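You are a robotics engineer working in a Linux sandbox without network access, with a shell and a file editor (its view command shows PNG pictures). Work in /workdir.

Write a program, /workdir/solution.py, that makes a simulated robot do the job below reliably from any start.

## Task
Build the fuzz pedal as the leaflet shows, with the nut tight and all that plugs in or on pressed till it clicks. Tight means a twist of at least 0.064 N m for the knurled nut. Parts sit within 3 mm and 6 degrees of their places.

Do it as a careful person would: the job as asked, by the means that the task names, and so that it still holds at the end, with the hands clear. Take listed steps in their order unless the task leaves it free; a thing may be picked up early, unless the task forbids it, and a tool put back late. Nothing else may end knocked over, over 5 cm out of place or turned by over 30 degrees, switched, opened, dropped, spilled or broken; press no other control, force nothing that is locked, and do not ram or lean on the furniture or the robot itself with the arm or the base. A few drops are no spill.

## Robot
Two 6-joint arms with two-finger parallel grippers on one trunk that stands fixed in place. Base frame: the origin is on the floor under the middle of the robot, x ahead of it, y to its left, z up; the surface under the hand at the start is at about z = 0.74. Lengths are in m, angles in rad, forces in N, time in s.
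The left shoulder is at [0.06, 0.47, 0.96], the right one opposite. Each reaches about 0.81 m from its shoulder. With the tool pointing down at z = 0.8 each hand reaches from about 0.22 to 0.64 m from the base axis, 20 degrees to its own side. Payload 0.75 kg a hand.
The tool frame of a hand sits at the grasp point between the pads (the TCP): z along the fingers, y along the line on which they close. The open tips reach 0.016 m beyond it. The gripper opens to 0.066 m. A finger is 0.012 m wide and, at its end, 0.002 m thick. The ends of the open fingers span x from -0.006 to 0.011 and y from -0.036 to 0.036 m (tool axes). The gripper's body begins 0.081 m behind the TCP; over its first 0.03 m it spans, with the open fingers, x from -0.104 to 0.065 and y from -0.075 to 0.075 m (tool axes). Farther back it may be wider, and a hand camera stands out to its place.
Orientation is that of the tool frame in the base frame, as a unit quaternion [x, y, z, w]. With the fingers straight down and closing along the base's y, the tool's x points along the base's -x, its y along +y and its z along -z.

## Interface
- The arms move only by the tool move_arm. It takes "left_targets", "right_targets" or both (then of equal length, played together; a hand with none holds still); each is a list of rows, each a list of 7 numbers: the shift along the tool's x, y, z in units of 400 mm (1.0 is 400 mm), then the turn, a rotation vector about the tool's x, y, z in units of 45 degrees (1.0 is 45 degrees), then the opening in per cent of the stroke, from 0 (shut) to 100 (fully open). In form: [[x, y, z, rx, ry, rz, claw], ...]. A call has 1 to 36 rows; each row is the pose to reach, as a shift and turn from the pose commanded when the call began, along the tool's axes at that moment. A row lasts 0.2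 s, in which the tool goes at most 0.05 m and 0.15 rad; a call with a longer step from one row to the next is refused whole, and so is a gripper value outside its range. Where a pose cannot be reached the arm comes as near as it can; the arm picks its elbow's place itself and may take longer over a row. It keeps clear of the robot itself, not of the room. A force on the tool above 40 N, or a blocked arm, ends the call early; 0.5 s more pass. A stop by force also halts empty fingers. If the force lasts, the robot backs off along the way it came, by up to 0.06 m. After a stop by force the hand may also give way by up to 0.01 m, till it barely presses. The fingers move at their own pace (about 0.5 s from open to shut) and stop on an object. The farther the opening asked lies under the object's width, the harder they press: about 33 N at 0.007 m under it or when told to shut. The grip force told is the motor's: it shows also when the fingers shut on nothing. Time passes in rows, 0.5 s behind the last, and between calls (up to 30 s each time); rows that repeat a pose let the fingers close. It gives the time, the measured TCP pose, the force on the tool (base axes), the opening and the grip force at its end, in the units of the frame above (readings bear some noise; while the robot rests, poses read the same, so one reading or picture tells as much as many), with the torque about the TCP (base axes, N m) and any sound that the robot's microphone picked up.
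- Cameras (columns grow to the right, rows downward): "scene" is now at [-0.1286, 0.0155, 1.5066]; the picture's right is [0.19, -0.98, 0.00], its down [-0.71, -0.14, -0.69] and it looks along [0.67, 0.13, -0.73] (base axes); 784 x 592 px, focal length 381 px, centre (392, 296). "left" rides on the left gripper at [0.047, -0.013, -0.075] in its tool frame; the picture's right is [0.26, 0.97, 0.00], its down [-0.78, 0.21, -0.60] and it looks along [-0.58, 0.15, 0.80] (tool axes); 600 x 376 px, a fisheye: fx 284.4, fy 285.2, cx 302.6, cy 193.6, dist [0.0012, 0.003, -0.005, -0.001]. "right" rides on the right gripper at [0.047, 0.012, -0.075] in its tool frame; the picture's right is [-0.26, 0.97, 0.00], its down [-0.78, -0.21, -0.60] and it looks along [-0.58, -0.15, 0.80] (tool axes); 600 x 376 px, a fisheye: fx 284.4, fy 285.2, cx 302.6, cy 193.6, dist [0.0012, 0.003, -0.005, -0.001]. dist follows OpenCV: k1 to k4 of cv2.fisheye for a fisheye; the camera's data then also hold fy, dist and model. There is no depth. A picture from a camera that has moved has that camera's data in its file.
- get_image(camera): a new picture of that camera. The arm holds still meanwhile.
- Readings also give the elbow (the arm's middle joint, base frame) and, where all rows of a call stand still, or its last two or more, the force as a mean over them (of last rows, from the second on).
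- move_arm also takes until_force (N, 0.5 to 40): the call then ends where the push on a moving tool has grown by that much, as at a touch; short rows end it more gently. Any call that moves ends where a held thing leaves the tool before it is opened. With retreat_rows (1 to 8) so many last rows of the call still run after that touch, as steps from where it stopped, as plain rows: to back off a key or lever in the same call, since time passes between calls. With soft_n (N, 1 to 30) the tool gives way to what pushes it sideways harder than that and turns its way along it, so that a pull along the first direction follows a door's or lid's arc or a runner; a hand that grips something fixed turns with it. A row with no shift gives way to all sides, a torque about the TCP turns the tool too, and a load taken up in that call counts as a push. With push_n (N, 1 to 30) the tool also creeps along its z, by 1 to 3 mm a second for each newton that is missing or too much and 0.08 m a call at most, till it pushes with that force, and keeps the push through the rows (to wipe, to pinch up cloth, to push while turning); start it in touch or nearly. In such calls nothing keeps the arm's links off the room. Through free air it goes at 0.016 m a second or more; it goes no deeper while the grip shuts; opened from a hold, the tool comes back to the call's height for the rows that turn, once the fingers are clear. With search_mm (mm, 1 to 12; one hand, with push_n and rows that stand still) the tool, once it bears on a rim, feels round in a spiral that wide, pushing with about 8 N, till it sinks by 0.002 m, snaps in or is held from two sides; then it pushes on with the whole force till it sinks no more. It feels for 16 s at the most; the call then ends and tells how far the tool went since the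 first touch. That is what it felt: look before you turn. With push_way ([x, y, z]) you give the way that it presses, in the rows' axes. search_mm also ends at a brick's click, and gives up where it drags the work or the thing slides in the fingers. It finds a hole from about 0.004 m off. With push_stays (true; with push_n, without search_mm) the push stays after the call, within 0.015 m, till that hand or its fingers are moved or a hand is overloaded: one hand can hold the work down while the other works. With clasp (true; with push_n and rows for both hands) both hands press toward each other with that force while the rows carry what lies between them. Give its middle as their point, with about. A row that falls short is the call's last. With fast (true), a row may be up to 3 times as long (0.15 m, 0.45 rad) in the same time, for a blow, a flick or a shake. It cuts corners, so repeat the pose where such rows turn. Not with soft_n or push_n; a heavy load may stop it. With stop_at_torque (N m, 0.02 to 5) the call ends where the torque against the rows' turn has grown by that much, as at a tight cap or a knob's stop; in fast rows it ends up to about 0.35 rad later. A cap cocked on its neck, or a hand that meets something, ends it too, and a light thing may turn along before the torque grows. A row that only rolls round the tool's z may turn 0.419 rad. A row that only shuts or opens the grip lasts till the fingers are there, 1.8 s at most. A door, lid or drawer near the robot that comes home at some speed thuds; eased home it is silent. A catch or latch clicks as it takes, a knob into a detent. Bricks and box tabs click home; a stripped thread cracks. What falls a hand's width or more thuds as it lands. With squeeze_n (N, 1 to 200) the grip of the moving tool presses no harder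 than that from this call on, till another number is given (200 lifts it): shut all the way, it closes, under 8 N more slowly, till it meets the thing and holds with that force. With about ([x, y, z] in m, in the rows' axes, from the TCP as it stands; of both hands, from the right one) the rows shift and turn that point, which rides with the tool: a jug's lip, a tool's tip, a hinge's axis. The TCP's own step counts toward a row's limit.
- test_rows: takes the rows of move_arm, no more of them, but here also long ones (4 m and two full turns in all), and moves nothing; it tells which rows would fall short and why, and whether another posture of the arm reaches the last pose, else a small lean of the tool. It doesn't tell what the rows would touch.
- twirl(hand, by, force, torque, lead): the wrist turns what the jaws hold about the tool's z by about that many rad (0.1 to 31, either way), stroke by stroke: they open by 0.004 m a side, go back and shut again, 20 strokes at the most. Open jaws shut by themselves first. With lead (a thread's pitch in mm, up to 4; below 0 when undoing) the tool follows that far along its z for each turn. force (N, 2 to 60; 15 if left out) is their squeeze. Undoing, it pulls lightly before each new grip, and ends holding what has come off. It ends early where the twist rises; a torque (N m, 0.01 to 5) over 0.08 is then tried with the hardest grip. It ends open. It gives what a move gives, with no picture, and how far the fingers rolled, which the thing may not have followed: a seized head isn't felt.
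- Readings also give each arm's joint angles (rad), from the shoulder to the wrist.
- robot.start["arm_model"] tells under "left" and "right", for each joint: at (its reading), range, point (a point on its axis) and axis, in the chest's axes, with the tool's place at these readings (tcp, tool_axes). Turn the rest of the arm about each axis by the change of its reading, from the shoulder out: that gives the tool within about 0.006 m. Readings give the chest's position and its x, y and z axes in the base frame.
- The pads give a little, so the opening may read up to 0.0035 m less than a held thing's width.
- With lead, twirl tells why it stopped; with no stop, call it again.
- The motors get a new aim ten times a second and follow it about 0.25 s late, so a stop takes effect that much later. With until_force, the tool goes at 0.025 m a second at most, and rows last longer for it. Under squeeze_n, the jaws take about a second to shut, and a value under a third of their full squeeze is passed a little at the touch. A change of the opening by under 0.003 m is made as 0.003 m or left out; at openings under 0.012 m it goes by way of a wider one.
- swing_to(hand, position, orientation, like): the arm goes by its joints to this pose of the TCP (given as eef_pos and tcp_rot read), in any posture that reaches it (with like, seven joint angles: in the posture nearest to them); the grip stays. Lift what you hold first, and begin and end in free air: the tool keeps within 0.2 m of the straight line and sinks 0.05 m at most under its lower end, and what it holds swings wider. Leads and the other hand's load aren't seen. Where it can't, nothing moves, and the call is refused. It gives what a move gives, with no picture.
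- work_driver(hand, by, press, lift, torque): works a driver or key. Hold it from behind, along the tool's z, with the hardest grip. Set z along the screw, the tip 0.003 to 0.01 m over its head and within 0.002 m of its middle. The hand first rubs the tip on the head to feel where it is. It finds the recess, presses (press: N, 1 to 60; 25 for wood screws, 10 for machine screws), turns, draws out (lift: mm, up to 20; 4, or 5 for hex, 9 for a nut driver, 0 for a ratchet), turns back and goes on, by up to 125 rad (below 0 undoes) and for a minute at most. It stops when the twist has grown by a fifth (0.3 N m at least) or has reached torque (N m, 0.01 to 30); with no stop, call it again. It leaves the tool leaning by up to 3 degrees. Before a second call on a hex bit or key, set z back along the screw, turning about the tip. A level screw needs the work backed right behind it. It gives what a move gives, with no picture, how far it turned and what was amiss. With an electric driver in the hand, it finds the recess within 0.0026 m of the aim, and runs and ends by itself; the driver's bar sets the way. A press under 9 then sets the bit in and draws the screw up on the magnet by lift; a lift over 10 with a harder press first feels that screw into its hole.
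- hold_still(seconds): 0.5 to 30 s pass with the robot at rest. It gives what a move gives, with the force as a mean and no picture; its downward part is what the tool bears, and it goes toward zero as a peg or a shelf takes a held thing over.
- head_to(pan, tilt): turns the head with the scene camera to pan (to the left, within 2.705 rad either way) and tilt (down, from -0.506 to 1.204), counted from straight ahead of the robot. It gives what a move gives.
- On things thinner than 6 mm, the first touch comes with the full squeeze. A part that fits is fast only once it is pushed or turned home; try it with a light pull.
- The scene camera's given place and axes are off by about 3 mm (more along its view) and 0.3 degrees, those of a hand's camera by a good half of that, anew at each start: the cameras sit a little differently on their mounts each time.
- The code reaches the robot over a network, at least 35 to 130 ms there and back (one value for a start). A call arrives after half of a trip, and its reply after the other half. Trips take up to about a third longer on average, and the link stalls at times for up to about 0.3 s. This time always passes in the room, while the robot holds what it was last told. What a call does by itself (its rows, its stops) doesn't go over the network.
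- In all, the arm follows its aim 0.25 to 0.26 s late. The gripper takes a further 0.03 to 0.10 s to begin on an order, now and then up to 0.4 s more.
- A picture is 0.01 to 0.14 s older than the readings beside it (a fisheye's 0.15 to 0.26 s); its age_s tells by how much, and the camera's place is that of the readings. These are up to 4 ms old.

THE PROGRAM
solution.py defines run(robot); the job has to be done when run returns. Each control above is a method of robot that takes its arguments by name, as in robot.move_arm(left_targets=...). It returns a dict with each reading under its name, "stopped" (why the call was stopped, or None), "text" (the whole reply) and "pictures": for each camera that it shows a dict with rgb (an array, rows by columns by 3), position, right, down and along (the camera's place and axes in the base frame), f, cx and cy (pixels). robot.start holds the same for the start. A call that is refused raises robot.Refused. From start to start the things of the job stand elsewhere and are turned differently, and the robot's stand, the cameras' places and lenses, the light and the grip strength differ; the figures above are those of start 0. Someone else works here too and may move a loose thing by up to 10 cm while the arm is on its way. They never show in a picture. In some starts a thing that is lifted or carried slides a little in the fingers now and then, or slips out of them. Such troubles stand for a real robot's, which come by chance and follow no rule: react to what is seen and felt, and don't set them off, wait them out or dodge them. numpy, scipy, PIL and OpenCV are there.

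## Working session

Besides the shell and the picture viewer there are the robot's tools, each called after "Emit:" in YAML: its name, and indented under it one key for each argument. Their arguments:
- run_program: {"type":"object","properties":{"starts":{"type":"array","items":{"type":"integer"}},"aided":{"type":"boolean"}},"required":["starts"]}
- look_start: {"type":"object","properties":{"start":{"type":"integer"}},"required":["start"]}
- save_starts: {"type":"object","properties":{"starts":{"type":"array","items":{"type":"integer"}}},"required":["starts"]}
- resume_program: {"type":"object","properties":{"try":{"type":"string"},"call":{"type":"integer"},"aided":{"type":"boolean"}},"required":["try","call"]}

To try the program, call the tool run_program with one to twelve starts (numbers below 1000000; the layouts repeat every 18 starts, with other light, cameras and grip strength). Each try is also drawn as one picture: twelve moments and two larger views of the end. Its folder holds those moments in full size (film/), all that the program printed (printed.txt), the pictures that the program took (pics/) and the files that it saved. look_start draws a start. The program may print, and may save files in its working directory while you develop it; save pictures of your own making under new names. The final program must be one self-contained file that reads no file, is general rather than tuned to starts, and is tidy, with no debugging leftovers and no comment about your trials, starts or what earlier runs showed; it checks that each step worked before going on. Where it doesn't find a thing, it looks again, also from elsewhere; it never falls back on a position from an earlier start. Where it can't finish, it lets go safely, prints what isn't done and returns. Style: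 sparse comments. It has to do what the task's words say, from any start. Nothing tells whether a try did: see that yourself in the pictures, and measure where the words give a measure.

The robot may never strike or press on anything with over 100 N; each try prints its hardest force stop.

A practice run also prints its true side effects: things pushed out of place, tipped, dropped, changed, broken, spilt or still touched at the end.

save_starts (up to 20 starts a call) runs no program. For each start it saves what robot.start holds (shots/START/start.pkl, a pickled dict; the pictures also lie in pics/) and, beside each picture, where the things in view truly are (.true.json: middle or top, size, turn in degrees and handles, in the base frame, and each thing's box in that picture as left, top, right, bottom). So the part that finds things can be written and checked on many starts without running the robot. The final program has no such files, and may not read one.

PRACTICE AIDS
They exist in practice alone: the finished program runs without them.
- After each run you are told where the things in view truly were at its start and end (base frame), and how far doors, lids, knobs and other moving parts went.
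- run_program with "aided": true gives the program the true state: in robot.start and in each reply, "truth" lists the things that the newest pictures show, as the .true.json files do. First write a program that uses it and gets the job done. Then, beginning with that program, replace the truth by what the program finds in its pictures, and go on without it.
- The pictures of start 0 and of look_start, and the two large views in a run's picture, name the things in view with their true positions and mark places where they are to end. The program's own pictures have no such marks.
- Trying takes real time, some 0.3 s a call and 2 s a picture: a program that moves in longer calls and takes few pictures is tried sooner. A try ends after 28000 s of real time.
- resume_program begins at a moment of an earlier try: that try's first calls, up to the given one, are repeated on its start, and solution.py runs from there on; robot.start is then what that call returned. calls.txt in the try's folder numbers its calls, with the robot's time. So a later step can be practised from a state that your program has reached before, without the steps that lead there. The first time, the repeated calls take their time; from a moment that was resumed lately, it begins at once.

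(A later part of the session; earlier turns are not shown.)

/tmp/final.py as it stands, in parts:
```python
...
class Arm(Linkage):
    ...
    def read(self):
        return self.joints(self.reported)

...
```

```bash
cd /workdir && cat src/d_vision.py src/e_fit.py
```

```text
# ---------------------------------------------------------------- pictures and model fitting

def tint(rgb):
    """Two log colour ratios and the log brightness."""
    c = np.log(np.maximum(rgb, 0) + 8.0)
    return np.stack([c[..., 0] - c[..., 1], (c[..., 0] + c[..., 1]) / 2 - c[..., 2], c.mean(-1)], -1)


TINTS = tint(np.array(list(PALETTE.values()), float))
BARE, FINGER_COLOUR, BLACK, WHITE = (COLOURS.index(c) for c in ("table", "finger", "black", "white"))


def agreement(look, colour):
    """How well (-1 to 1) pixels of View.look go with a colour of the palette."""
    a, b, level = look[..., 0], look[..., 1], look[..., 2]
    name, (ta, tb, _) = COLOURS[colour], TINTS[colour]
    vivid = ramp(np.hypot(a, b), *((0.5, 0.8) if name == "orange" else (0.13, 0.33)))
    if name == "gap":
        return np.full_like(a, 0.4)
    if hypot(ta, tb) > 0.4:
        return 2 * vivid * np.exp(-(wrap(np.arctan2(b, a) - atan2(tb, ta)) / (17 * DEG)) ** 2) - 1
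    if name == "hole":
        return 2 * ramp(-level, 0, 0.6) - 1
    if name == "black":
        return 2 * ramp(-level, 0.1, 0.55) * (1 - vivid) - 1
    if name in ("white", "cream"):
        return 1.5 * ramp(level, -0.05, 0.25) * (1 - ramp(np.hypot(a, b), 0.3, 0.5)) - 0.5
    if name == "steel":
        return (1.6 * ramp(look[..., 3], 0.03, 0.12) - 0.6) * (1 - vivid) - 0.3 * vivid
    return 0.4 - 1.4 * vivid


class View(Placed):
    """A picture with its camera's pose T; riders are bodies given in the camera's frame."""

    def __init__(self, picture, balance=(1.0, 1.0, 1.0)):
        axes = np.array([picture[k] for k in ("right", "down", "along")], float).T
        self.T = pose(picture["position"], Rotation.from_matrix(axes).as_matrix())
        self.focal = np.array([picture["f"], picture.get("fy", picture["f"])])
        self.middle = np.array([picture["cx"], picture["cy"]]) - 0.5
        self.dist = picture.get("dist")
        self.picture, self.raw, self.balance = picture, picture["rgb"], np.float32(balance)
        self.size = np.array(self.raw.shape[1::-1])
        self.riders, self.others = [], []

    def bend(self, theta):
        k = self.dist
        return 1 + theta ** 2 * (k[0] + theta ** 2 * (k[1] + theta ** 2 * (k[2] + theta ** 2 * k[3])))

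    def project(self, points):
        x = (np.asarray(points) - self.T[:3, 3]) @ self.T[:3, :3]
        if self.dist is None:
            return self.middle + self.focal * x[..., :2] / np.maximum(x[..., 2:], 1e-3)
        r = np.hypot(x[..., 0], x[..., 1])[..., None] + 1e-12
        theta = np.minimum(np.arctan2(r, x[..., 2:]), 1.6)
        return self.middle + self.focal * x[..., :2] / r * theta * self.bend(theta)

    def rays(self, uv):
        x = (np.asarray(uv, float) - self.middle) / self.focal
        if self.dist is None:
            return unit(np.concatenate([x, np.ones_like(x[..., :1])], -1)) @ self.T[:3, :3].T
        r = theta = np.hypot(x[..., 0], x[..., 1])[..., None] + 1e-12
        for _ in range(3):
            theta = r / self.bend(theta)
        return np.concatenate([x / r * np.sin(theta), np.cos(theta)], -1) @ self.T[:3, :3].T

    def on_level(self, uv, z):
        rays = self.rays(uv)
        return self.T[:3, 3] + rays * (z - self.T[2, 3]) / np.minimum(rays[..., 2:], -1e-3)

    def inside(self, uv, margin=3):
        ok = ((uv > margin) & (uv < self.size - 1 - margin)).all(-1)
        return ok if self.dist is None else ok & (np.linalg.norm(uv - self.middle, axis=-1) < 0.97 * self.focal[0] - margin)

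    def sample(self, uv):
        uv = np.float32(uv)
        x0, y0 = np.clip(uv.reshape(-1, 2).min(0) - 3, 0, self.size - 4).astype(int)
        x1, y1 = np.maximum(uv.reshape(-1, 2).max(0) + 4, [x0 + 4, y0 + 4]).astype(int)
        return cv2.remap(np.float32(self.raw[y0:y1, x0:x1]), uv[..., 0] - np.float32(x0), uv[..., 1] - np.float32(y0),
                         cv2.INTER_CUBIC, borderMode=cv2.BORDER_REPLICATE) * self.balance

    def blockers(self):
        return [b.at(self.T @ b.T) for b in self.riders] + self.others

    @cached_property
    def clear(self):
        """The pixels that show neither the lens's rim nor the fingers."""
        uv = np.stack(np.meshgrid(np.arange(1.5, self.size[0], 4), np.arange(1.5, self.size[1], 4)), -1)
        free = cast(self.riders, np.zeros(3), self.rays(uv.reshape(-1, 2)) @ self.T[:3, :3])[1] < 0
        free = cv2.erode(np.uint8(free.reshape(uv.shape[:2]) & self.inside(uv, 0)), np.ones((3, 3), np.uint8))
        return cv2.resize(free, tuple(self.size), interpolation=cv2.INTER_NEAREST) > 0

    @cached_property
    def look(self):
        """Per pixel: two colour ratios, brightness against the table nearby, and roughness."""
        look = tint(cv2.GaussianBlur(np.float32(self.raw), (0, 0), 0.6) * self.balance)
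        level = look[::4, ::4, 2]
        grey = np.float32(self.clear[::4, ::4] & (np.hypot(look[::4, ::4, 0], look[::4, ::4, 1]) < 0.2))
        weight, spread = grey, 0.022 * self.focal[0] / max(self.T[2, 3] - TABLE, 0.12) / 4
        for _ in range(3):
            table = (cv2.GaussianBlur(level * weight, (0, 0), spread) + 5e-3) / (cv2.GaussianBlur(weight, (0, 0), spread) + 1e-3)
            weight = grey / (1 + ((level - table) / 0.15) ** 4)
        level = look[..., 2].copy()
        look[..., 2] -= cv2.resize(table, tuple(self.size))
        return np.dstack([look, cv2.GaussianBlur(np.abs(level - cv2.GaussianBlur(level, (0, 0), 2)), (0, 0), 0.8)])

    def colours_at(self, bodies, uv):
        """Depth, body index, prism index and colour index that the models predict at these pixels."""
        bodies = list(bodies) + self.blockers()
        depth, which, prism = cast(bodies, self.T[:3, 3], self.rays(uv))
        colour = np.full(len(uv), BARE)
        for i in np.unique(which[which >= 0]):
            colour[which == i] = bodies[i].model.colours[prism[which == i]]
        return depth, which, prism, colour


class Outline:
    """Points on the edges of a body that a view can see, with the colours expected on either side."""

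    def __init__(self, view, body, scene, spacing=2.5):
        self.view, self.body, model = view, body, body.model
        eye = apply(inv(body.T), view.T[:3, 3])
        facing = np.einsum("efj,ej->ef", model.normals, eye - model.points[model.edges[:, 0]]) > 0
        sharp = (model.normals[:, 0] * model.normals[:, 1]).sum(1) < 0.7
        crease = facing.all(1) & sharp & model.creases[model.owner]
        edge = np.nonzero((facing[:, 0] != facing[:, 1]) | crease)[0]
        ends = view.project(apply(body.T, model.points))[model.edges[edge]]
        length = np.minimum(np.linalg.norm(ends[:, 1] - ends[:, 0], axis=1), 500) + 1e-9
        total = np.cumsum(length)
        along = np.arange(spacing / 2, total[-1], spacing)
        k = np.searchsorted(total, along)
        edge, share = edge[k], 1 - (total[k] - along) / length[k]
        a, b = model.points[model.edges[edge]].transpose(1, 0, 2)
        points = a + (b - a) * share[:, None]
        world = apply(body.T, points)
        uv = view.project(world)
        outward = model.normals[edge].sum(1)
        grazing = unit(np.where(crease[edge, None], outward, np.cross(b - a, points - eye)))
        grazing *= np.sign((grazing * outward).sum(1))[:, None]
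        rounded = points + (model.rounding[model.owner] * sharp)[edge, None] * (grazing - outward)
        normal = unit(view.project(apply(body.T, points + (b - a) * 0.01)) - uv)[:, ::-1] * [1, -1]
        inward = view.project(apply(body.T, points + (model.centres[model.owner[edge]] - points) * 0.01)) - uv
        normal *= -np.sign((normal * inward).sum(1))[:, None]
        keep = np.nonzero(view.inside(uv))[0]
        edge, points, world, uv, normal = (v[keep] for v in (edge, rounded, world, uv, normal))
        n = len(uv)
        scene = [body] + [s for s in scene if s.name != body.name]
        depth, which, prism, colour = view.colours_at(scene, np.vstack([uv - 0.4 * normal, uv + 0.9 * normal]))
        range_ = np.linalg.norm(world - view.T[:3, 3], axis=1)
        crease = crease[edge]
        keep = (which[:n] == 0) & (prism[:n] == model.owner[edge]) & (colour[n:] != FINGER_COLOUR)
        keep &= (crease | (colour[:n] != colour[n:])) & ((depth[n:] > range_ * 0.985) | (which[n:] == 0))
        keep &= model.trust[model.owner[edge]] > 0
        self.points, self.normal = points[keep], normal[keep]
        self.uv = view.project(apply(body.T, self.points))
        self.inner, self.outer = colour[:n][keep], colour[n:][keep]
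        self.trust = model.trust[model.owner[edge[keep]]] * np.where(crease[keep], 0.5, 1.0)

    def responses(self, reach, shift=0.0):
        """Offsets along the normals, the gradient there, and how well it fits the expected change of colour."""
        t = np.arange(-reach - 1.5, reach + 1.6, 0.5)
        line = (self.uv + shift)[:, None] + t[:, None] * self.normal[:, None]
        side = self.normal[:, None, ::-1] * [0.8, -0.8]
        rgb = self.view.sample(np.vstack([line - side, line, line + side])).reshape(3, *line.shape[:2], 3).mean(0)
        gradient = np.linalg.norm(rgb[:, 4:-2] - rgb[:, 2:-4], axis=-1)
        level = rgb.mean(-1)
        strength = gradient / (20 + (level[:, 6:] + level[:, :-6]) / 2)
        look = tint(rgb) * [1, 1, 0.3]
        change = look[:, :-6] - look[:, 6:]
        expected = (TINTS[self.inner] - TINTS[self.outer]) * [1, 1, 0.3]
        agree = np.einsum("ntc,nc->nt", change, unit(expected)) / (np.linalg.norm(change, axis=-1) + 0.03)
        coloured = np.linalg.norm(expected[:, :2], axis=1) > 0.3
        dark = (self.inner == BLACK) != (self.outer == BLACK)
        floor = np.where(coloured, 0.0, np.where(dark, 0.3, 0.8))[:, None]
        return t[3:-3], gradient, np.clip(1.4 * agree, floor, 1) * strength ** 2 / (strength ** 2 + 0.1 ** 2)

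    def match(self, reach):
        """For each point the offset of the picture's edge, and the match's quality."""
        t, gradient, score = self.responses(reach + 0.5)
        peak = (gradient[:, 1:-1] >= gradient[:, :-2]) & (gradient[:, 1:-1] > gradient[:, 2:])
        merit = peak * score[:, 1:-1] * np.exp(-(t[1:-1] / reach) ** 2) * gradient[:, 1:-1] ** 0.5
        i, k = np.arange(len(merit)), merit.argmax(1) + 1
        a, b, c = gradient[i, k - 1], gradient[i, k], gradient[i, k + 1]
        self.miss = t[k] + np.clip(0.25 * (a - c) / np.minimum(a - 2 * b + c, -1e-6), -0.25, 0.25)
        self.quality = score[i, k] * (merit.max(1) > 0)

    @property
    def confirmed(self):
        return self.quality * np.exp(-(self.miss / 0.9) ** 2)

    def slopes(self):
        """World points, and how far each edge point moves along its normal per metre in the world."""
        world = apply(self.body.T, self.points)
        uv = self.view.project(world)
        moved = self.view.project(world[:, None] + np.eye(3) * 1e-5) - uv[:, None]
        return world, np.einsum("nkc,nc->nk", moved, self.normal) / 1e-5, ((uv - self.uv) * self.normal).sum(1)


class Fit:
    """Moves bodies and cameras until the models' edges lie on the pictures' edges."""

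    def __init__(self, scene=()):
        self.scene, self.nodes, self.priors, self.pairs, self.outlines = list(scene), [], [], [], []

    def free(self, node, shift, turn, parent=None, mean=None, axes=np.eye(3)):
        """Lets node move about mean (its pose in parent), with spreads in mm and degrees along axes."""
        if node not in self.nodes:
            self.nodes.append(node)
        if mean is None:
            mean = node.T if parent is None else inv(parent.T) @ node.T
        spread = np.r_[np.ones(3) * shift * MM, np.ones(3) * turn * DEG]
        self.priors.append((node, parent, mean, np.kron(np.eye(2), axes.T) / spread[:, None]))
        return self

    def see(self, views, bodies):
        self.pairs += itertools.product(views, bodies)
        return self

    def trace(self, reach):
        bodies = list({b.name: b for b in self.scene + [b for _, b in self.pairs]}.values())
        self.outlines = [Outline(view, body, bodies) for view, body in self.pairs]
        self.outlines = [o for o in self.outlines if len(o.uv) >= 6]
        for outline in self.outlines:
            outline.match(reach)

    def columns(self, node):
        return slice(6 * self.nodes.index(node), 6 * self.nodes.index(node) + 6)

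    def edge_rows(self, outline, scale):
        world, slope, moved = outline.slopes()
        nodes = [node for node in (outline.body, outline.view) if node in self.nodes]
        J = np.hstack([np.c_[slope, np.cross(world - node.T[:3, 3], slope)] * (1 if node is outline.body else -1)
                       for node in nodes])
        miss = outline.miss - moved
        weight = outline.trust * outline.quality / (1 + (miss / scale) ** 2) ** 2
        weight /= 0.45 ** 2 * (1 + weight.sum() / 200)
        return np.r_[tuple(self.columns(node) for node in nodes)], J, miss, weight

    def prior_rows(self, node, parent, mean, root):
        base = np.eye(4) if parent is None else parent.T
        turn = base[:3, :3].T
        J = np.zeros((6, 6 * len(self.nodes)))
        J[:, self.columns(node)] = np.kron(np.eye(2), turn)
        if parent in self.nodes:
            block = -np.kron(np.eye(2), turn)
            block[:3, 3:] = turn @ np.cross(np.eye(3), node.T[:3, 3] - base[:3, 3])
            J[:, self.columns(parent)] = block
        return root @ J, -root @ offset(inv(base) @ node.T, mean)

    def normal_equations(self, scale):
        H, g = np.zeros((6 * len(self.nodes),) * 2), np.zeros(6 * len(self.nodes))
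        for prior in self.priors:
            J, miss = self.prior_rows(*prior)
            H, g = H + J.T @ J, g + J.T @ miss
        for outline in self.outlines:
            k, J, miss, weight = self.edge_rows(outline, scale)
            # Blur swells or shrinks a whole outline alike; that must not pass for a change of distance.
            swell, total = J.T @ weight, weight.sum() + 1 / 0.15 ** 2
            H[np.ix_(k, k)] += (J.T * weight) @ J - np.outer(swell, swell) / total
            g[k] += J.T @ (weight * miss) - swell * (weight @ miss) / total
        return H, g

    def step(self, scale):
        self.information, g = self.normal_equations(scale)
        step = np.linalg.solve(self.information, g)
        for node in self.nodes:
            node.shift(step[self.columns(node)])

    def solve(self, reaches=(4, 2.5, 1.5, 1.5)):
        for reach in reaches:
            self.trace(reach)
            for scale in (1.0, 0.7, 0.55):
                self.step(scale * reach)
        self.trace(1.5)
        return self

    def support(self, weights=lambda outline: outline.trust):
        """The share of the outlines that the pictures confirm."""
        return sum(o.confirmed @ weights(o) for o in self.outlines) / (sum(weights(o).sum(0) for o in self.outlines) + 4)

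    def least_support(self):
        """The support for the edges along the body or for those across it, whichever is less."""
        return np.min(self.support(lambda o: o.trust[:, None] * unit(o.slopes()[1] @ o.body.T[:3, :2]) ** 2))


def best_shift(outlines, reach):
    """The shift in the picture, in pixels, that lays these outlines of one view best on its edges."""
    steps = np.arange(-reach, reach + 0.1)
    shifts = grid(steps, steps)
    total, count = np.zeros(len(shifts)), 1e-9
    for outline in outlines:
        t, _, score = outline.responses(1.5 * reach)
        k = np.rint((outline.normal @ shifts.T - t[0]) * 2).astype(int)
        total += outline.trust @ np.take_along_axis(score, k, 1)
        count += outline.trust.sum()
    total = total / count - 0.1 * (shifts ** 2).sum(1) / reach ** 2
    return shifts[total.argmax()]
```

```bash
cd /workdir && cat src/g_find.py; cat dev/final.py
```

```text
# ---------------------------------------------------------------- finding the parts

WORK_AREA = np.array([[0.14, -0.58], [0.78, 0.5]])
FAR = 0.42


def blobs(view, key):
    """Patches of a colour: pixel, place over the table, area in mm2, and whether all of it shows."""
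    mask = np.uint8((agreement(view.look, COLOURS.index(key)) > 0) & view.clear)
    mask = cv2.morphologyEx(mask, cv2.MORPH_CLOSE, np.ones((3, 3), np.uint8))
    _, labels, stats, centres = cv2.connectedComponentsWithStats(mask)
    cut = set(np.unique(labels[cv2.dilate(np.uint8(~view.clear), np.ones((3, 3), np.uint8)) > 0]))
    places = view.on_level(centres, TABLE + 8 * MM)
    ranges = np.linalg.norm(places - view.T[:3, 3], axis=1)
    areas = stats[:, cv2.CC_STAT_AREA] * (ranges / MM / view.focal[0]) ** 2
    wanted = (stats[:, cv2.CC_STAT_AREA] >= 10) & (ranges < FAR) & (places[:, :2] > WORK_AREA[0]).all(1) & (places[:, :2] < WORK_AREA[1]).all(1)
    return [(centres[i], places[i], areas[i], i not in cut) for i in np.nonzero(wanted)[0] if i]


def clusters(points, radius):
    """Index lists of the points that lie together, the fullest first."""
    points, groups = np.array(points).reshape(-1, 3), []
    near = np.linalg.norm(points[:, None] - points, axis=2) < radius
    while near.any():
        groups.append(np.nonzero(near[near.sum(1).argmax()])[0])
        near[groups[-1]] = near[:, groups[-1]] = False
    return groups


def resting(model, R, place):
    """The pose of a model that lies on the table, turned by R, with its main piece over place."""
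    return pose([*(place[:2] - (R @ model.centres[0])[:2]), TABLE - (model.points @ R[2]).min()], R)


class Patch:
    """What a view shows on a level grid round a place, to be compared with a model laid there."""

    def __init__(self, view, model, key, place, reach, scene):
        self.eye, self.key = view.T[:3, 3], COLOURS.index(key)
        self.cell = min(model.radius / 14, 2.5 * MM)
        self.margin = int(reach / self.cell)
        half = int(1.15 * (model.radius + min(model.radius, 0.015)) / self.cell) + self.margin
        steps = np.arange(-half, half + 1) * self.cell
        points = place + np.stack(np.meshgrid(steps, steps, [0]), -1)[:, :, 0]
        uv = np.float32(view.project(points))
        rays = unit(points - self.eye)
        others = [body for body in scene + view.others if np.linalg.norm(body.centre - place) < body.model.radius + 2 * half * self.cell]
        self.seen = np.float32((cv2.remap(np.uint8(view.clear), uv, None, cv2.INTER_NEAREST) > 0) &
                               (cast(others, self.eye, rays.reshape(-1, 3))[1] < 0).reshape(uv.shape[:2]))
        inner = slice(self.margin, len(steps) - self.margin)
        self.rays, look = rays[inner, inner], cv2.remap(view.look, uv, None, cv2.INTER_LINEAR)
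        slack = np.ones((3, 3) if model.large else (1, 1), np.uint8)
        self.agree = {c: cv2.dilate(np.float32(agreement(look, c)), slack) * self.seen for c in {*model.colours, self.key, BARE}}

    def compare(self, body):
        """For each shift of the body: its likeness, and the share of it in sight."""
        depth, prism = body.model.cast(apply(inv(body.T), self.eye), self.rays.reshape(-1, 3) @ body.T[:3, :3])
        colour = np.where(prism < 0, -1, body.model.colours[prism]).reshape(self.rays.shape[:2])
        # Only the top of a white thing is brighter than the table.
        height = np.where(colour == WHITE, depth.reshape(colour.shape) * self.rays[..., 2], -1)
        colour[(colour == WHITE) & (height < height.max() - 0.7 * MM)] = BARE
        shape = np.uint8(colour >= 0)
        ring = np.float32(cv2.dilate(shape, np.ones((7, 7), np.uint8)) - cv2.dilate(shape, np.ones((3, 3), np.uint8)))
        layers = {c: np.float32(colour == c) for c in np.unique(colour[colour >= 0])}
        weights = {c: (layer.sum() + 10) ** -0.5 for c, layer in layers.items()}
        total = sum(weights[c] * layers[c].sum() for c in layers)
        likeness = sum(cv2.matchTemplate(self.agree[c], layers[c] * weights[c], cv2.TM_CCORR) for c in layers) / total
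        likeness -= cv2.matchTemplate(np.maximum(self.agree[self.key], 0), ring, cv2.TM_CCORR) / ring.sum()
        return likeness, cv2.matchTemplate(self.seen, np.float32(shape), cv2.TM_CCORR) / shape.sum()


def best_views(views, place, scene, count, favoured):
    def merit(view):
        uv = view.project(place + np.array([[0, 0, 0], [1, 0, 0], [-1, 0, 0], [0, 1, 0], [0, -1, 0]]) * 0.012)
        uv = uv[view.inside(uv)]
        shown = (view.colours_at(scene, uv)[1] < 0).sum() if len(uv) else 0
        distance = np.linalg.norm(place - view.T[:3, 3])
        return shown ** 2 / distance * (distance < FAR) * (1 if view in favoured else 0.4)

    merits = np.array([merit(view) for view in views])
    return [views[i] for i in np.argsort(-merits)[:count] if merits[i] > 0.3 * merits.max()]


def likeness(views, body, key, scene):
    """How well the colours of the pictures go with a body."""
    place = apply(body.T, body.model.centres[0])
    sums = np.sum([Patch(view, body.model, key, place, 0, scene).compare(body) for view in views], 0).ravel()
    return sums[0] / (sums[1] + 0.1)


def fit_lying(views, body, scene, reaches, rise=0.3, tilt=0.5):
    """Fits a body whose height and tilt are known within so many mm and degrees; gives how well the pictures bear it out."""
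    fit = Fit(scene).free(body, [8, 8, rise], [tilt, tilt, 15]).see(views, [body])
    for view in views[1:]:
        fit.free(view, *((0.5, 0.15) if view.arm is views[0].arm else (1.5, 0.3)))
    before = [view.T for view in views]
    fit.solve(reaches)
    for view, T in zip(views, before):
        view.T = T
    return fit.support()


def fit_pedal(views, pedal, scene):
    """The fit and pose of the pedal in close views. Its parallel edges can trap a fit, so a poor one is begun anew round about."""
    def trial(shift):
        body = pedal.at(pedal.T @ pose([*shift, 0]))
        flat = pose([*body.T[:2, 3], TABLE], rot_z(heading(body.T[:, 0])))
        fit = Fit(scene).see(views, [body]).free(body, [3, 3, 1], [0.5, 0.5, 2], mean=flat).solve((6, 4, 2.5, 1.5))
        return fit.least_support(), fit, body.T

    first = best = trial([0, 0])
    if first[0] < 0.42:
        best = max((trial(shift * MM) for shift in grid([-3, 0, 3], np.arange(-12, 13, 3))), key=SCORE)
    return (best if best[0] > max(first[0] + 0.04, 0.26) else first)[1:]


def orient(views, body, scene, marks=MARKS):
    """Turns a body that stands till its mark, if it has one, lies where the views show it; gives by what margin."""
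    mark, scores = marks.get(body.name.split()[-1]), []
    if not mark or max((body.T @ P)[2, 2] for P in mark.poses) < 0.9 and not body.model.large:
        return 0.0
    for P in mark.poses:
        values, world = [[-1e-9]], apply(body.T @ P, mark.points)
        for view in views:
            uv = view.project(world)
            depth, which = view.colours_at([body.at(body.T @ P)] + scene, uv)[:2]
            slack = np.where(which == 0, mark.depth, 1.5 * MM)
            shown = view.inside(uv) & (depth > np.linalg.norm(world - view.T[:3, 3], axis=1) - slack)
            if shown.any():
                values.append(mark.measure(cv2.remap(view.look, np.float32(uv[None, shown]), None, cv2.INTER_LINEAR)[0]))
        scores.append(np.concatenate(values).mean())
    if len(scores) < 5: print("      orient", body.name, np.array(scores))  #D
    body.T = body.T @ mark.poses[np.argmax(scores)]
    return max(scores) - np.median(scores)


def pointer_angle(view, knob):
    """By how much the pale line on a knob's top is turned from where its pose has it."""
    along, across = np.arange(2, 6.3, 0.25), np.arange(-2, 2.1, 0.2)

    def paleness(angle):
        points = grid(across, along, [16]) @ rot_z(angle).T * MM
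        look = cv2.remap(view.look, np.float32(view.project(apply(knob.T, points))[None]), None, cv2.INTER_LINEAR)[0]
        vivid = np.hypot(look[:, 0], look[:, 1]).reshape(len(along), -1)
        return ramp(-vivid / np.percentile(vivid, 75), -0.8, -0.3) + 1e-9

    angle = max(np.arange(-pi, pi, 6 * DEG), key=lambda angle: paleness(angle)[:, np.abs(across) < 0.7].sum())
    weights = paleness(angle)
    return angle - np.clip(np.polyfit(along, weights @ across / weights.sum(1), 1)[0], -0.2, 0.2)


def recognise(views, judges, name, part, place, reach, scene, lift=0.0):
    """The best pose of a part within reach of a place, as (score, body); its colours are scored in the judges' views."""
    model, guesses = part.model, []
    for R in part.rests:
        middle = apply(resting(model, R, place), model.centres[0]) + lift * UP
        patches = [Patch(view, model, part.key, middle, reach, scene) for view in views]
        cell, margin, odd = patches[0].cell, patches[0].margin, 0.08 * (R is not part.rests[0])
        turns = part.turns if abs(R[2, 2]) > 0.9 else 1
        count = int(2.6 * model.radius / cell / turns) if turns else 1
        for yaw in np.arange(count) * 2 * pi / (count * (turns or 1)):
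            body = Body(name, model, raised(resting(model, rot_z(yaw) @ R, place), lift))
            alike, shown = np.sum([patch.compare(body) for patch in patches], 0)
            score = alike / (shown + 0.3 * len(views))
            row, column = np.unravel_index(score.argmax(), score.shape)
            body.shift(np.array([column - margin, row - margin, 0, 0, 0, 0]) * cell)
            guesses.append((score.max() - odd, odd, body))
    guesses.sort(key=lambda guess: -guess[0])
    pixels = np.clip(1.5 * cell * views[0].focal[0] / np.linalg.norm(place - views[0].T[:3, 3]), 3, 8)
    results = []
    for score, odd, body in guesses:
        if score < max(guesses[0][0] - 0.12, 0) or len(results) == 4:
            break
        if all(np.abs(body.points - other.points).max() > 0.45 * model.radius for _, other in results):
            support = fit_lying(views, body, scene, (pixels, 0.6 * pixels, 1.8))
            results.append(((support + likeness(judges, body, part.key, scene)) / 2 - odd, body))
    return max(results, key=SCORE, default=(0.0, None))


def find_parts(views, parts, scene):
    """Looks for these parts (name: Part) wherever the views show their colours; gives name: (score, body)."""
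    found, scene = {}, list(scene)
    for key in ("orange", "board", "brass", "teal", "purple", "green", "red", "blue", "yellow", "gold", "white", "black"):
        names = [name for name, part in parts.items() if part.key == key]
        if not names:
            continue
        area, large = parts[names[0]].area, parts[names[0]].model.large
        seeds = [(view, place) for view in views for uv, place, size, _ in blobs(view, key)
                 if min(0.2 * area, 300) < size < 2.5 * area and view.colours_at(scene, uv[None])[1][0] < 0]
        results, sure = [], []
        for group in clusters([place for _, place in seeds], 0.06 if large else 0.012)[:4 + 2 * len(names)]:
            place, showing = np.mean([seeds[i][1] for i in group], 0), [seeds[i][0] for i in group]
            chosen = best_views(views, place, scene, 2 if large else 3, showing)
            judges = best_views(views, place, scene, 7, views) if large else chosen
            here = [recognise(chosen, judges, name, parts[name], place, 0.06 if large else 0.01, scene) for name in names if chosen]
            results += [result for result in here if result[1]]
            sure += [body.name for score, body in here if score > 0.6 and score == max(s for s, _ in here)]
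            if all(sure.count(name) > (name.startswith("transistor") and len(names) > 1) for name in names):
                break
        for score, body in sorted(results, key=lambda result: -result[0]):
            taken = any(other.distance(body.centre[None])[0] < 4 * MM for other in scene)
            if score > 0.28 and body.name not in found and not taken:
                found[body.name] = score, body
                scene.append(body)
    return found


class Surplus:
    """For each colour, by how much it goes better with the pixels of a view than the known bodies do."""

    def __init__(self, view, scene):
        look, clear = view.look[::2, ::2], view.clear[::2, ::2]
        depth, _, _, expected = view.colours_at(scene, grid(np.arange(0, view.size[0], 2), np.arange(0, view.size[1], 2)))
        agree = np.array([agreement(look, colour) for colour in range(len(COLOURS))])
        about = [cv2.dilate(np.uint8(expected == colour).reshape(clear.shape), np.ones((3, 3))) for colour in range(len(COLOURS))]
        self.view, self.depth, self.clear = view, np.where(clear, depth.reshape(clear.shape), 0), clear
        self.agree, self.gain = agree, (agree - np.where(about, agree, -1).max(0)) * clear

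    def at(self, points):
        """The rows and columns of points, and their ranges (infinite where hidden)."""
        column, row = np.moveaxis(np.clip(self.view.project(points) / 2 + 0.5, 0, self.view.size / 2 - 1).astype(int), -1, 0)
        ranges = np.linalg.norm(points - self.view.T[:3, 3], axis=-1)
        return row, column, np.where((ranges < self.depth[row, column] + 2 * MM) & (points[..., 2] > TABLE - 2 * MM), ranges, np.inf)

    def tally(self, model, centres, turns):
        """For each pose of a model: the gain over the part of the picture that it covers, and the mean agreement there."""
        ways, points, colours = model.aspects
        k = (np.einsum("pij,pi->pj", turns, self.view.T[:3, 3] - centres) @ ways.T).argmax(1)
        row, column, ranges = self.at((points[k] - model.centre) @ turns.transpose(0, 2, 1) + centres[:, None])
        size, where = (colours[k] >= 0) / ranges ** 2, (colours[k], row, column)
        return (self.gain[where] * size).sum(1), (self.agree[where] * size).sum(1) / (size.sum(1) + 100)


def find_stray(views, name, part, place, scene, hints):
    """The best pose of a part near a place, at any height and tilt, as (score, body); hints are tried as well."""
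    model, key, rng = part.model, COLOURS.index(part.key), np.random.default_rng(0)
    clues, steps = [Surplus(view, scene) for view in views], np.arange(-0.07, 0.071, 0.004)
    space = grid(place[0] + steps, place[1] + steps, TABLE + np.arange(0.004, 0.066, 0.004))
    votes = 0
    for clue in clues:
        row, column, _ = clue.at(space)
        votes += np.sqrt(cv2.GaussianBlur(np.float32(ramp(clue.gain[key], 0.3, 1)), (0, 0), 250 * model.radius))[row, column]
    odds = (votes + 1e-3) ** 8
    centres = space[rng.choice(len(space), 2500, p=odds / odds.sum())]
    turns = Rotation.random(len(centres), rng).as_matrix()
    turns[:1200] = [rot_z(rng.uniform(0, 2 * pi)) @ part.rests[k % len(part.rests)] for k in range(1200)]

    def merit(centres, turns):
        return sum(clue.tally(model, centres, turns)[0] for clue in clues)

    merits = merit(centres, turns)
    for count, spread in zip((500, 250, 120, 60, 60, 40, 40, 40, 40, 40), np.geomspace(0.25, 0.04, 10)):
        best = np.argsort(-merits)[:count]
        centres, turns, merits = centres[best], turns[best], merits[best]
        for _ in range(max(2, 400 // count)):
            tried = (centres + rng.normal(0, 0.6 * spread * model.radius, (count, 3)),
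                     Rotation.from_rotvec(rng.normal(0, spread, (count, 3))).as_matrix() @ turns)
            gains = merit(*tried)
            better = gains > merits
            centres[better], turns[better], merits[better] = tried[0][better], tried[1][better], gains[better]
    results, guesses = [], []
    for i in np.argsort(-merits):
        body = Body(name, model, pose(centres[i] - turns[i] @ model.centre, turns[i]))
        if len(guesses) < 6 and merits[i] > max(0.7 * merits.max(), 0) and not any(same_pose(body, other) for other in guesses):
            guesses.append(body)
    for body in guesses + [Body(name, model, hint.T) for hint in hints if hint and np.linalg.norm(hint.centre - place) < 0.08]:
        support = fit_lying(views, body, scene, (6, 4, 2.5, 1.5), 4, 10)
        body.perched = any(other.gap_to(body.points).min() < 2 * MM for other in scene)
        if not body.perched:
            axis = np.abs(body.T[2, :3]).argmax()
            flat = uprighting(body.T[:3, axis] * body.T[2, axis]) @ body.T[:3, :3]
            body.T = resting(model, flat, apply(body.T, model.centres[0]))
            support = fit_lying(views, body, scene, (4, 2.5, 1.5))
        alike = np.mean([clue.tally(model, body.centre[None], body.T[None, :3, :3])[1] for clue in clues])
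        alike += 0.3 * body.perched  # What it lies on shades and tints it.
        results.append((support - 0.07 - np.clip(support - alike, 0, 0.1 if model.large else 1) / 2, body))
        print("      stray", round(support, 2), round(alike, 2), body.centre * 1e3, body.T[2, :3])  #D
    return max(results, key=SCORE, default=(0.0, None))


def rolled(body, degrees):
    """The pose of a body after a turn about the x axis through the middle of its main piece."""
    return body.T @ pose(body.model.centres[0], rot_x(degrees * DEG)) @ pose(-body.model.centres[0])


def same_pose(a, b):
    return a.distance(b.points).max() < min(0.15 * a.model.radius, 3 * MM) and angle_between(a.T[:3, 2], b.T[:3, 2]) < 0.3


def find_lost(views, name, part, place, scene, hints, on_stand):
    """The best pose of a part as (score, body): on the table wherever the last views show it, or anyhow near a place."""
    ways = [(part, scene)]
    if on_stand:
        ways.append((ON_STAND[name], [other for other in scene if other.name != f"{name} stand"]))
    score, body = max((find_parts(views[-6:], {name: kind}, others).get(name, (0, None)) for kind, others in ways), key=SCORE)
    near = best_views(views, place, [], 3, views)
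    if score < 0.62 and len(near) > 1:
        if part.model.large:
            hints = hints + [recognise(near[:2], near, name, part, place, 0.06, [], lift)[1] for lift in (0.008, 0.018, 0.028)]
        rival, stray = find_stray(near, name, part, place, scene, [body, *hints])
        if rival > score:
            score, body = rival, body if body and same_pose(body, stray) else stray
    if body:
        body.T = max((rolled(body, turn) for turn in ALIKE.get(name.split()[-1], [0])), key=lambda T: T[2, 2])
        orient(near, body, scene, UNDERSIDES)
    return score, body


class Spot(Outline):
    """A point seen at a pixel, in the guise of an outline."""

    def __init__(self, view, body, uv):
        self.view, self.body, self.points, self.uv, self.normal = view, body, np.zeros((2, 3)), np.array([uv, uv]), np.eye(2)
        self.miss, self.trust, self.quality = np.zeros(2), np.full(2, 0.3), np.ones(2)


class Calibration(Fit):
    """A fit in which each view is tied to its arm, whose joints read wrong by unknown offsets."""

    def __init__(self, views, scene=()):
        super().__init__(scene)
        self.views, self.arms = views, list(dict.fromkeys(view.arm for view in views))
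        self.nodes = views + self.arms

    def normal_equations(self, scale):
        H, g = super().normal_equations(scale)
        root = 1 / np.repeat([0.6 * MM, 0.003], 3)
        for view in self.views:
            k = np.r_[self.columns(view), self.columns(view.arm)]
            J = np.c_[np.eye(6), -view.arm.jacobian(view.read + view.arm.offsets, view.arm.mount)] * root[:, None]
            H[np.ix_(k, k)] += J.T @ J
            g[k] -= J.T @ (root * offset(view.T, view.arm.camera(view.read)))
        for arm in self.arms:
            k = self.columns(arm)
            H[k, k] += np.eye(6) / 0.03 ** 2
            g[k] -= arm.offsets / 0.03 ** 2
        return H, g


def calibrate_roughly(views):
    """Finds the joint offsets that make the views agree on where the coloured patches are."""
    keys = {"red": 340, "yellow": 340, "blue": 340, "purple": 380, "green": 380, "gold": 150, "teal": 900}
    seen = {key: [(view, uv) for view in views for uv, _, area, whole in blobs(view, key) if whole and 0.5 < area / size < 1.6]
            for key, size in keys.items()}
    for radius, scale in ((0.045, 12), (0.025, 6), (0.012, 3), (0.008, 2)):
        fit = Calibration(views)
        for sightings in seen.values():
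            places = [view.on_level(uv, TABLE + 8 * MM) for view, uv in sightings]
            for group in clusters(places, radius):
                if len(group) > 1:
                    mark = Body("mark", None, pose(np.mean([places[i] for i in group], 0)))
                    fit.free(mark, [50, 50, 1.5], 1)
                    fit.outlines += [Spot(sightings[i][0], mark, sightings[i][1]) for i in group]
        for factor in (2, 1.4, 1, 1):
            fit.step(factor * scale)


def calibrate_finely(views, bodies):
    fit = Calibration(views, bodies)
    for body in bodies:
        fit.free(body, [50, 50, 0.3], [0.3, 0.3, 10])
        fit.see([view for view in views if np.linalg.norm(body.centre - view.T[:3, 3]) < 0.34], [body])
    return fit.solve((3, 2, 1.5))


def find_kit(views):
    """Finds the parts, calibrates the arms on the plainest, then looks anew for the rest."""
    calibrate_roughly(views)
    kit = KIT | ON_STAND
    plain = {name: part for name, part in kit.items() if part.key not in ("white", "black", "gold")}
    found = {name: result for name, result in find_parts(views, plain, []).items() if result[0] > 0.5}
    calibrate_finely(views, [body for _, body in found.values()])
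    rest = {name: part for name, part in kit.items() if name not in found}
    found |= find_parts(views, rest, [body for _, body in found.values()])
    calibrate_finely(views, [body for score, body in found.values() if score > 0.4])
    return found


def balance_colours(views):
    """Sets each camera's gains so that the table comes out mid grey."""
    table = grid(np.linspace(0.3, 0.6, 15), np.linspace(-0.2, 0.2, 15), [TABLE])
    pixels = []
    for view in views:
        uv = view.project(table)
        u, v = uv[view.inside(uv)].astype(int).T
        pixels.append(view.raw[v, u][view.clear[v, u]] + 1.0)
    pixels = np.vstack(pixels)
    level = pixels.mean(1, keepdims=True)
    return PALETTE["table"][0] / (np.median(level) * np.median(pixels / level, 0))


def fit_mount(views):
    """The camera's pose on the hand, from where it sees the fingers in all these views."""
    eye, pair = copy.copy(views[0]), fingers(views[0].gap)
    eye.T, eye.riders = eye.arm.mount, []
    eye.raw = np.sort([view.raw for view in views], axis=0)[len(views) // 2:-2].mean(0)
    fit = Fit().free(eye, 2.5, 0.2)
    steps = np.arange(-8, 8.1, 0.8) * MM
    shifts = grid(steps, steps, steps)
    contrast = 0
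    for finger in pair:
        outline = Outline(eye, finger, pair, spacing=6)
        uv = eye.project(apply(finger.T, outline.points) - shifts[:, None])
        contrast += (eye.sample(uv + 3 * outline.normal) - eye.sample(uv - 3 * outline.normal)).mean((1, 2))
    eye.shift(np.r_[shifts[contrast.argmax()], 0, 0, 0])
    for reach in (4, 3, 2, 1.5):
        fit.outlines = [Outline(eye, finger, pair, spacing=1.5) for finger in pair]
        for outline in fit.outlines:
            outline.inner[:] = BLACK
            outline.trust *= np.where(outline.points[:, 2] > -0.015, 1, 0.1)
            outline.match(reach)
        for scale in (1.0, 0.7):
            fit.step(scale * reach)
    return eye.T
"""Builds the clean solution and lists unused names."""
import ast, glob, re, sys
out = []
for line in "".join(open(f).read() for f in sorted(glob.glob("/workdir/src/*.py"))).split("\n"):
    if line.endswith("#D") or line.endswith("#D<"):
        continue
    if line.endswith("#D>"):
        line = line[4:-3].rstrip()
    out.append(line)
text = "\n".join(out).rstrip() + "\n"
text = re.sub(r"\n+(# -{20})", r"\n\n\n\1", text)
text = re.sub(r"\n{4,}", "\n\n\n", text)
text = re.sub(r"(?<=[^\n])\n\n(class |def )", r"\n\n\n\1", text)
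text = re.sub(r"(# -{20}.*)\n\n\n", r"\1\n\n", text)
path = sys.argv[1] if len(sys.argv) > 1 else "/workdir/solution.py"
open(path, "w").write(text)
tree = ast.parse(text)
loads = {n.id for n in ast.walk(tree) if isinstance(n, ast.Name) and isinstance(n.ctx, ast.Load)}
attrs = {n.attr for n in ast.walk(tree) if isinstance(n, ast.Attribute) and isinstance(n.ctx, ast.Load)}
for n in ast.walk(tree):
    if isinstance(n, (ast.FunctionDef, ast.ClassDef)) and n.name not in loads | attrs and not n.name.startswith("__") and n.name != "run":
        print("unused def", n.name)
    if isinstance(n, ast.Attribute) and isinstance(n.ctx, ast.Store) and n.attr not in attrs:
        print("unused attr", n.attr, n.lineno)
    if isinstance(n, ast.alias) and (n.asname or n.name) not in loads:
        print("unused import", n.name)
    if isinstance(n, ast.FunctionDef):
        used = {m.id for m in ast.walk(n) if isinstance(m, ast.Name) and isinstance(m.ctx, ast.Load)}
        stored = {m.id for m in ast.walk(n) if isinstance(m, ast.Name) and isinstance(m.ctx, ast.Store)}
        stored |= {a.arg for a in n.args.args}
        for name in stored - used - {"_", "self"}:
            print("unused local", n.name, name)
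for n in tree.body:
    if isinstance(n, ast.Assign):
        for m in ast.walk(n):
            if isinstance(m, ast.Name) and isinstance(m.ctx, ast.Store) and m.id not in loads:
                print("unused global", m.id)
import builtins
defined = {n.id for n in ast.walk(tree) if isinstance(n, ast.Name) and isinstance(n.ctx, ast.Store)} | set(dir(builtins))
defined |= {n.name for n in ast.walk(tree) if isinstance(n, (ast.FunctionDef, ast.ClassDef, ast.ExceptHandler))}
defined |= {a.arg for a in ast.walk(tree) if isinstance(a, ast.arg)} | {n.asname or n.name for n in ast.walk(tree) if isinstance(n, ast.alias)}
print("undefined", loads - defined)
lines = text.split("\n")
print(len(lines), "lines; longest", max(map(len, lines)), "; prints", [i + 1 for i, l in enumerate(lines) if "print(" in l])
```

```bash
cd /workdir && cp -r src src_bak10 && python3 dev/final.py && cp solution.py dev/final_v1.py && python3 -c "import ast;ast.parse(open('solution.py').read())" && grep -n "open(\|pickle\|note(\|dump(\|checkpoint" solution.py
```

```text
undefined set()
2505 lines; longest 144 ; prints [2379, 2456, 2503]
```

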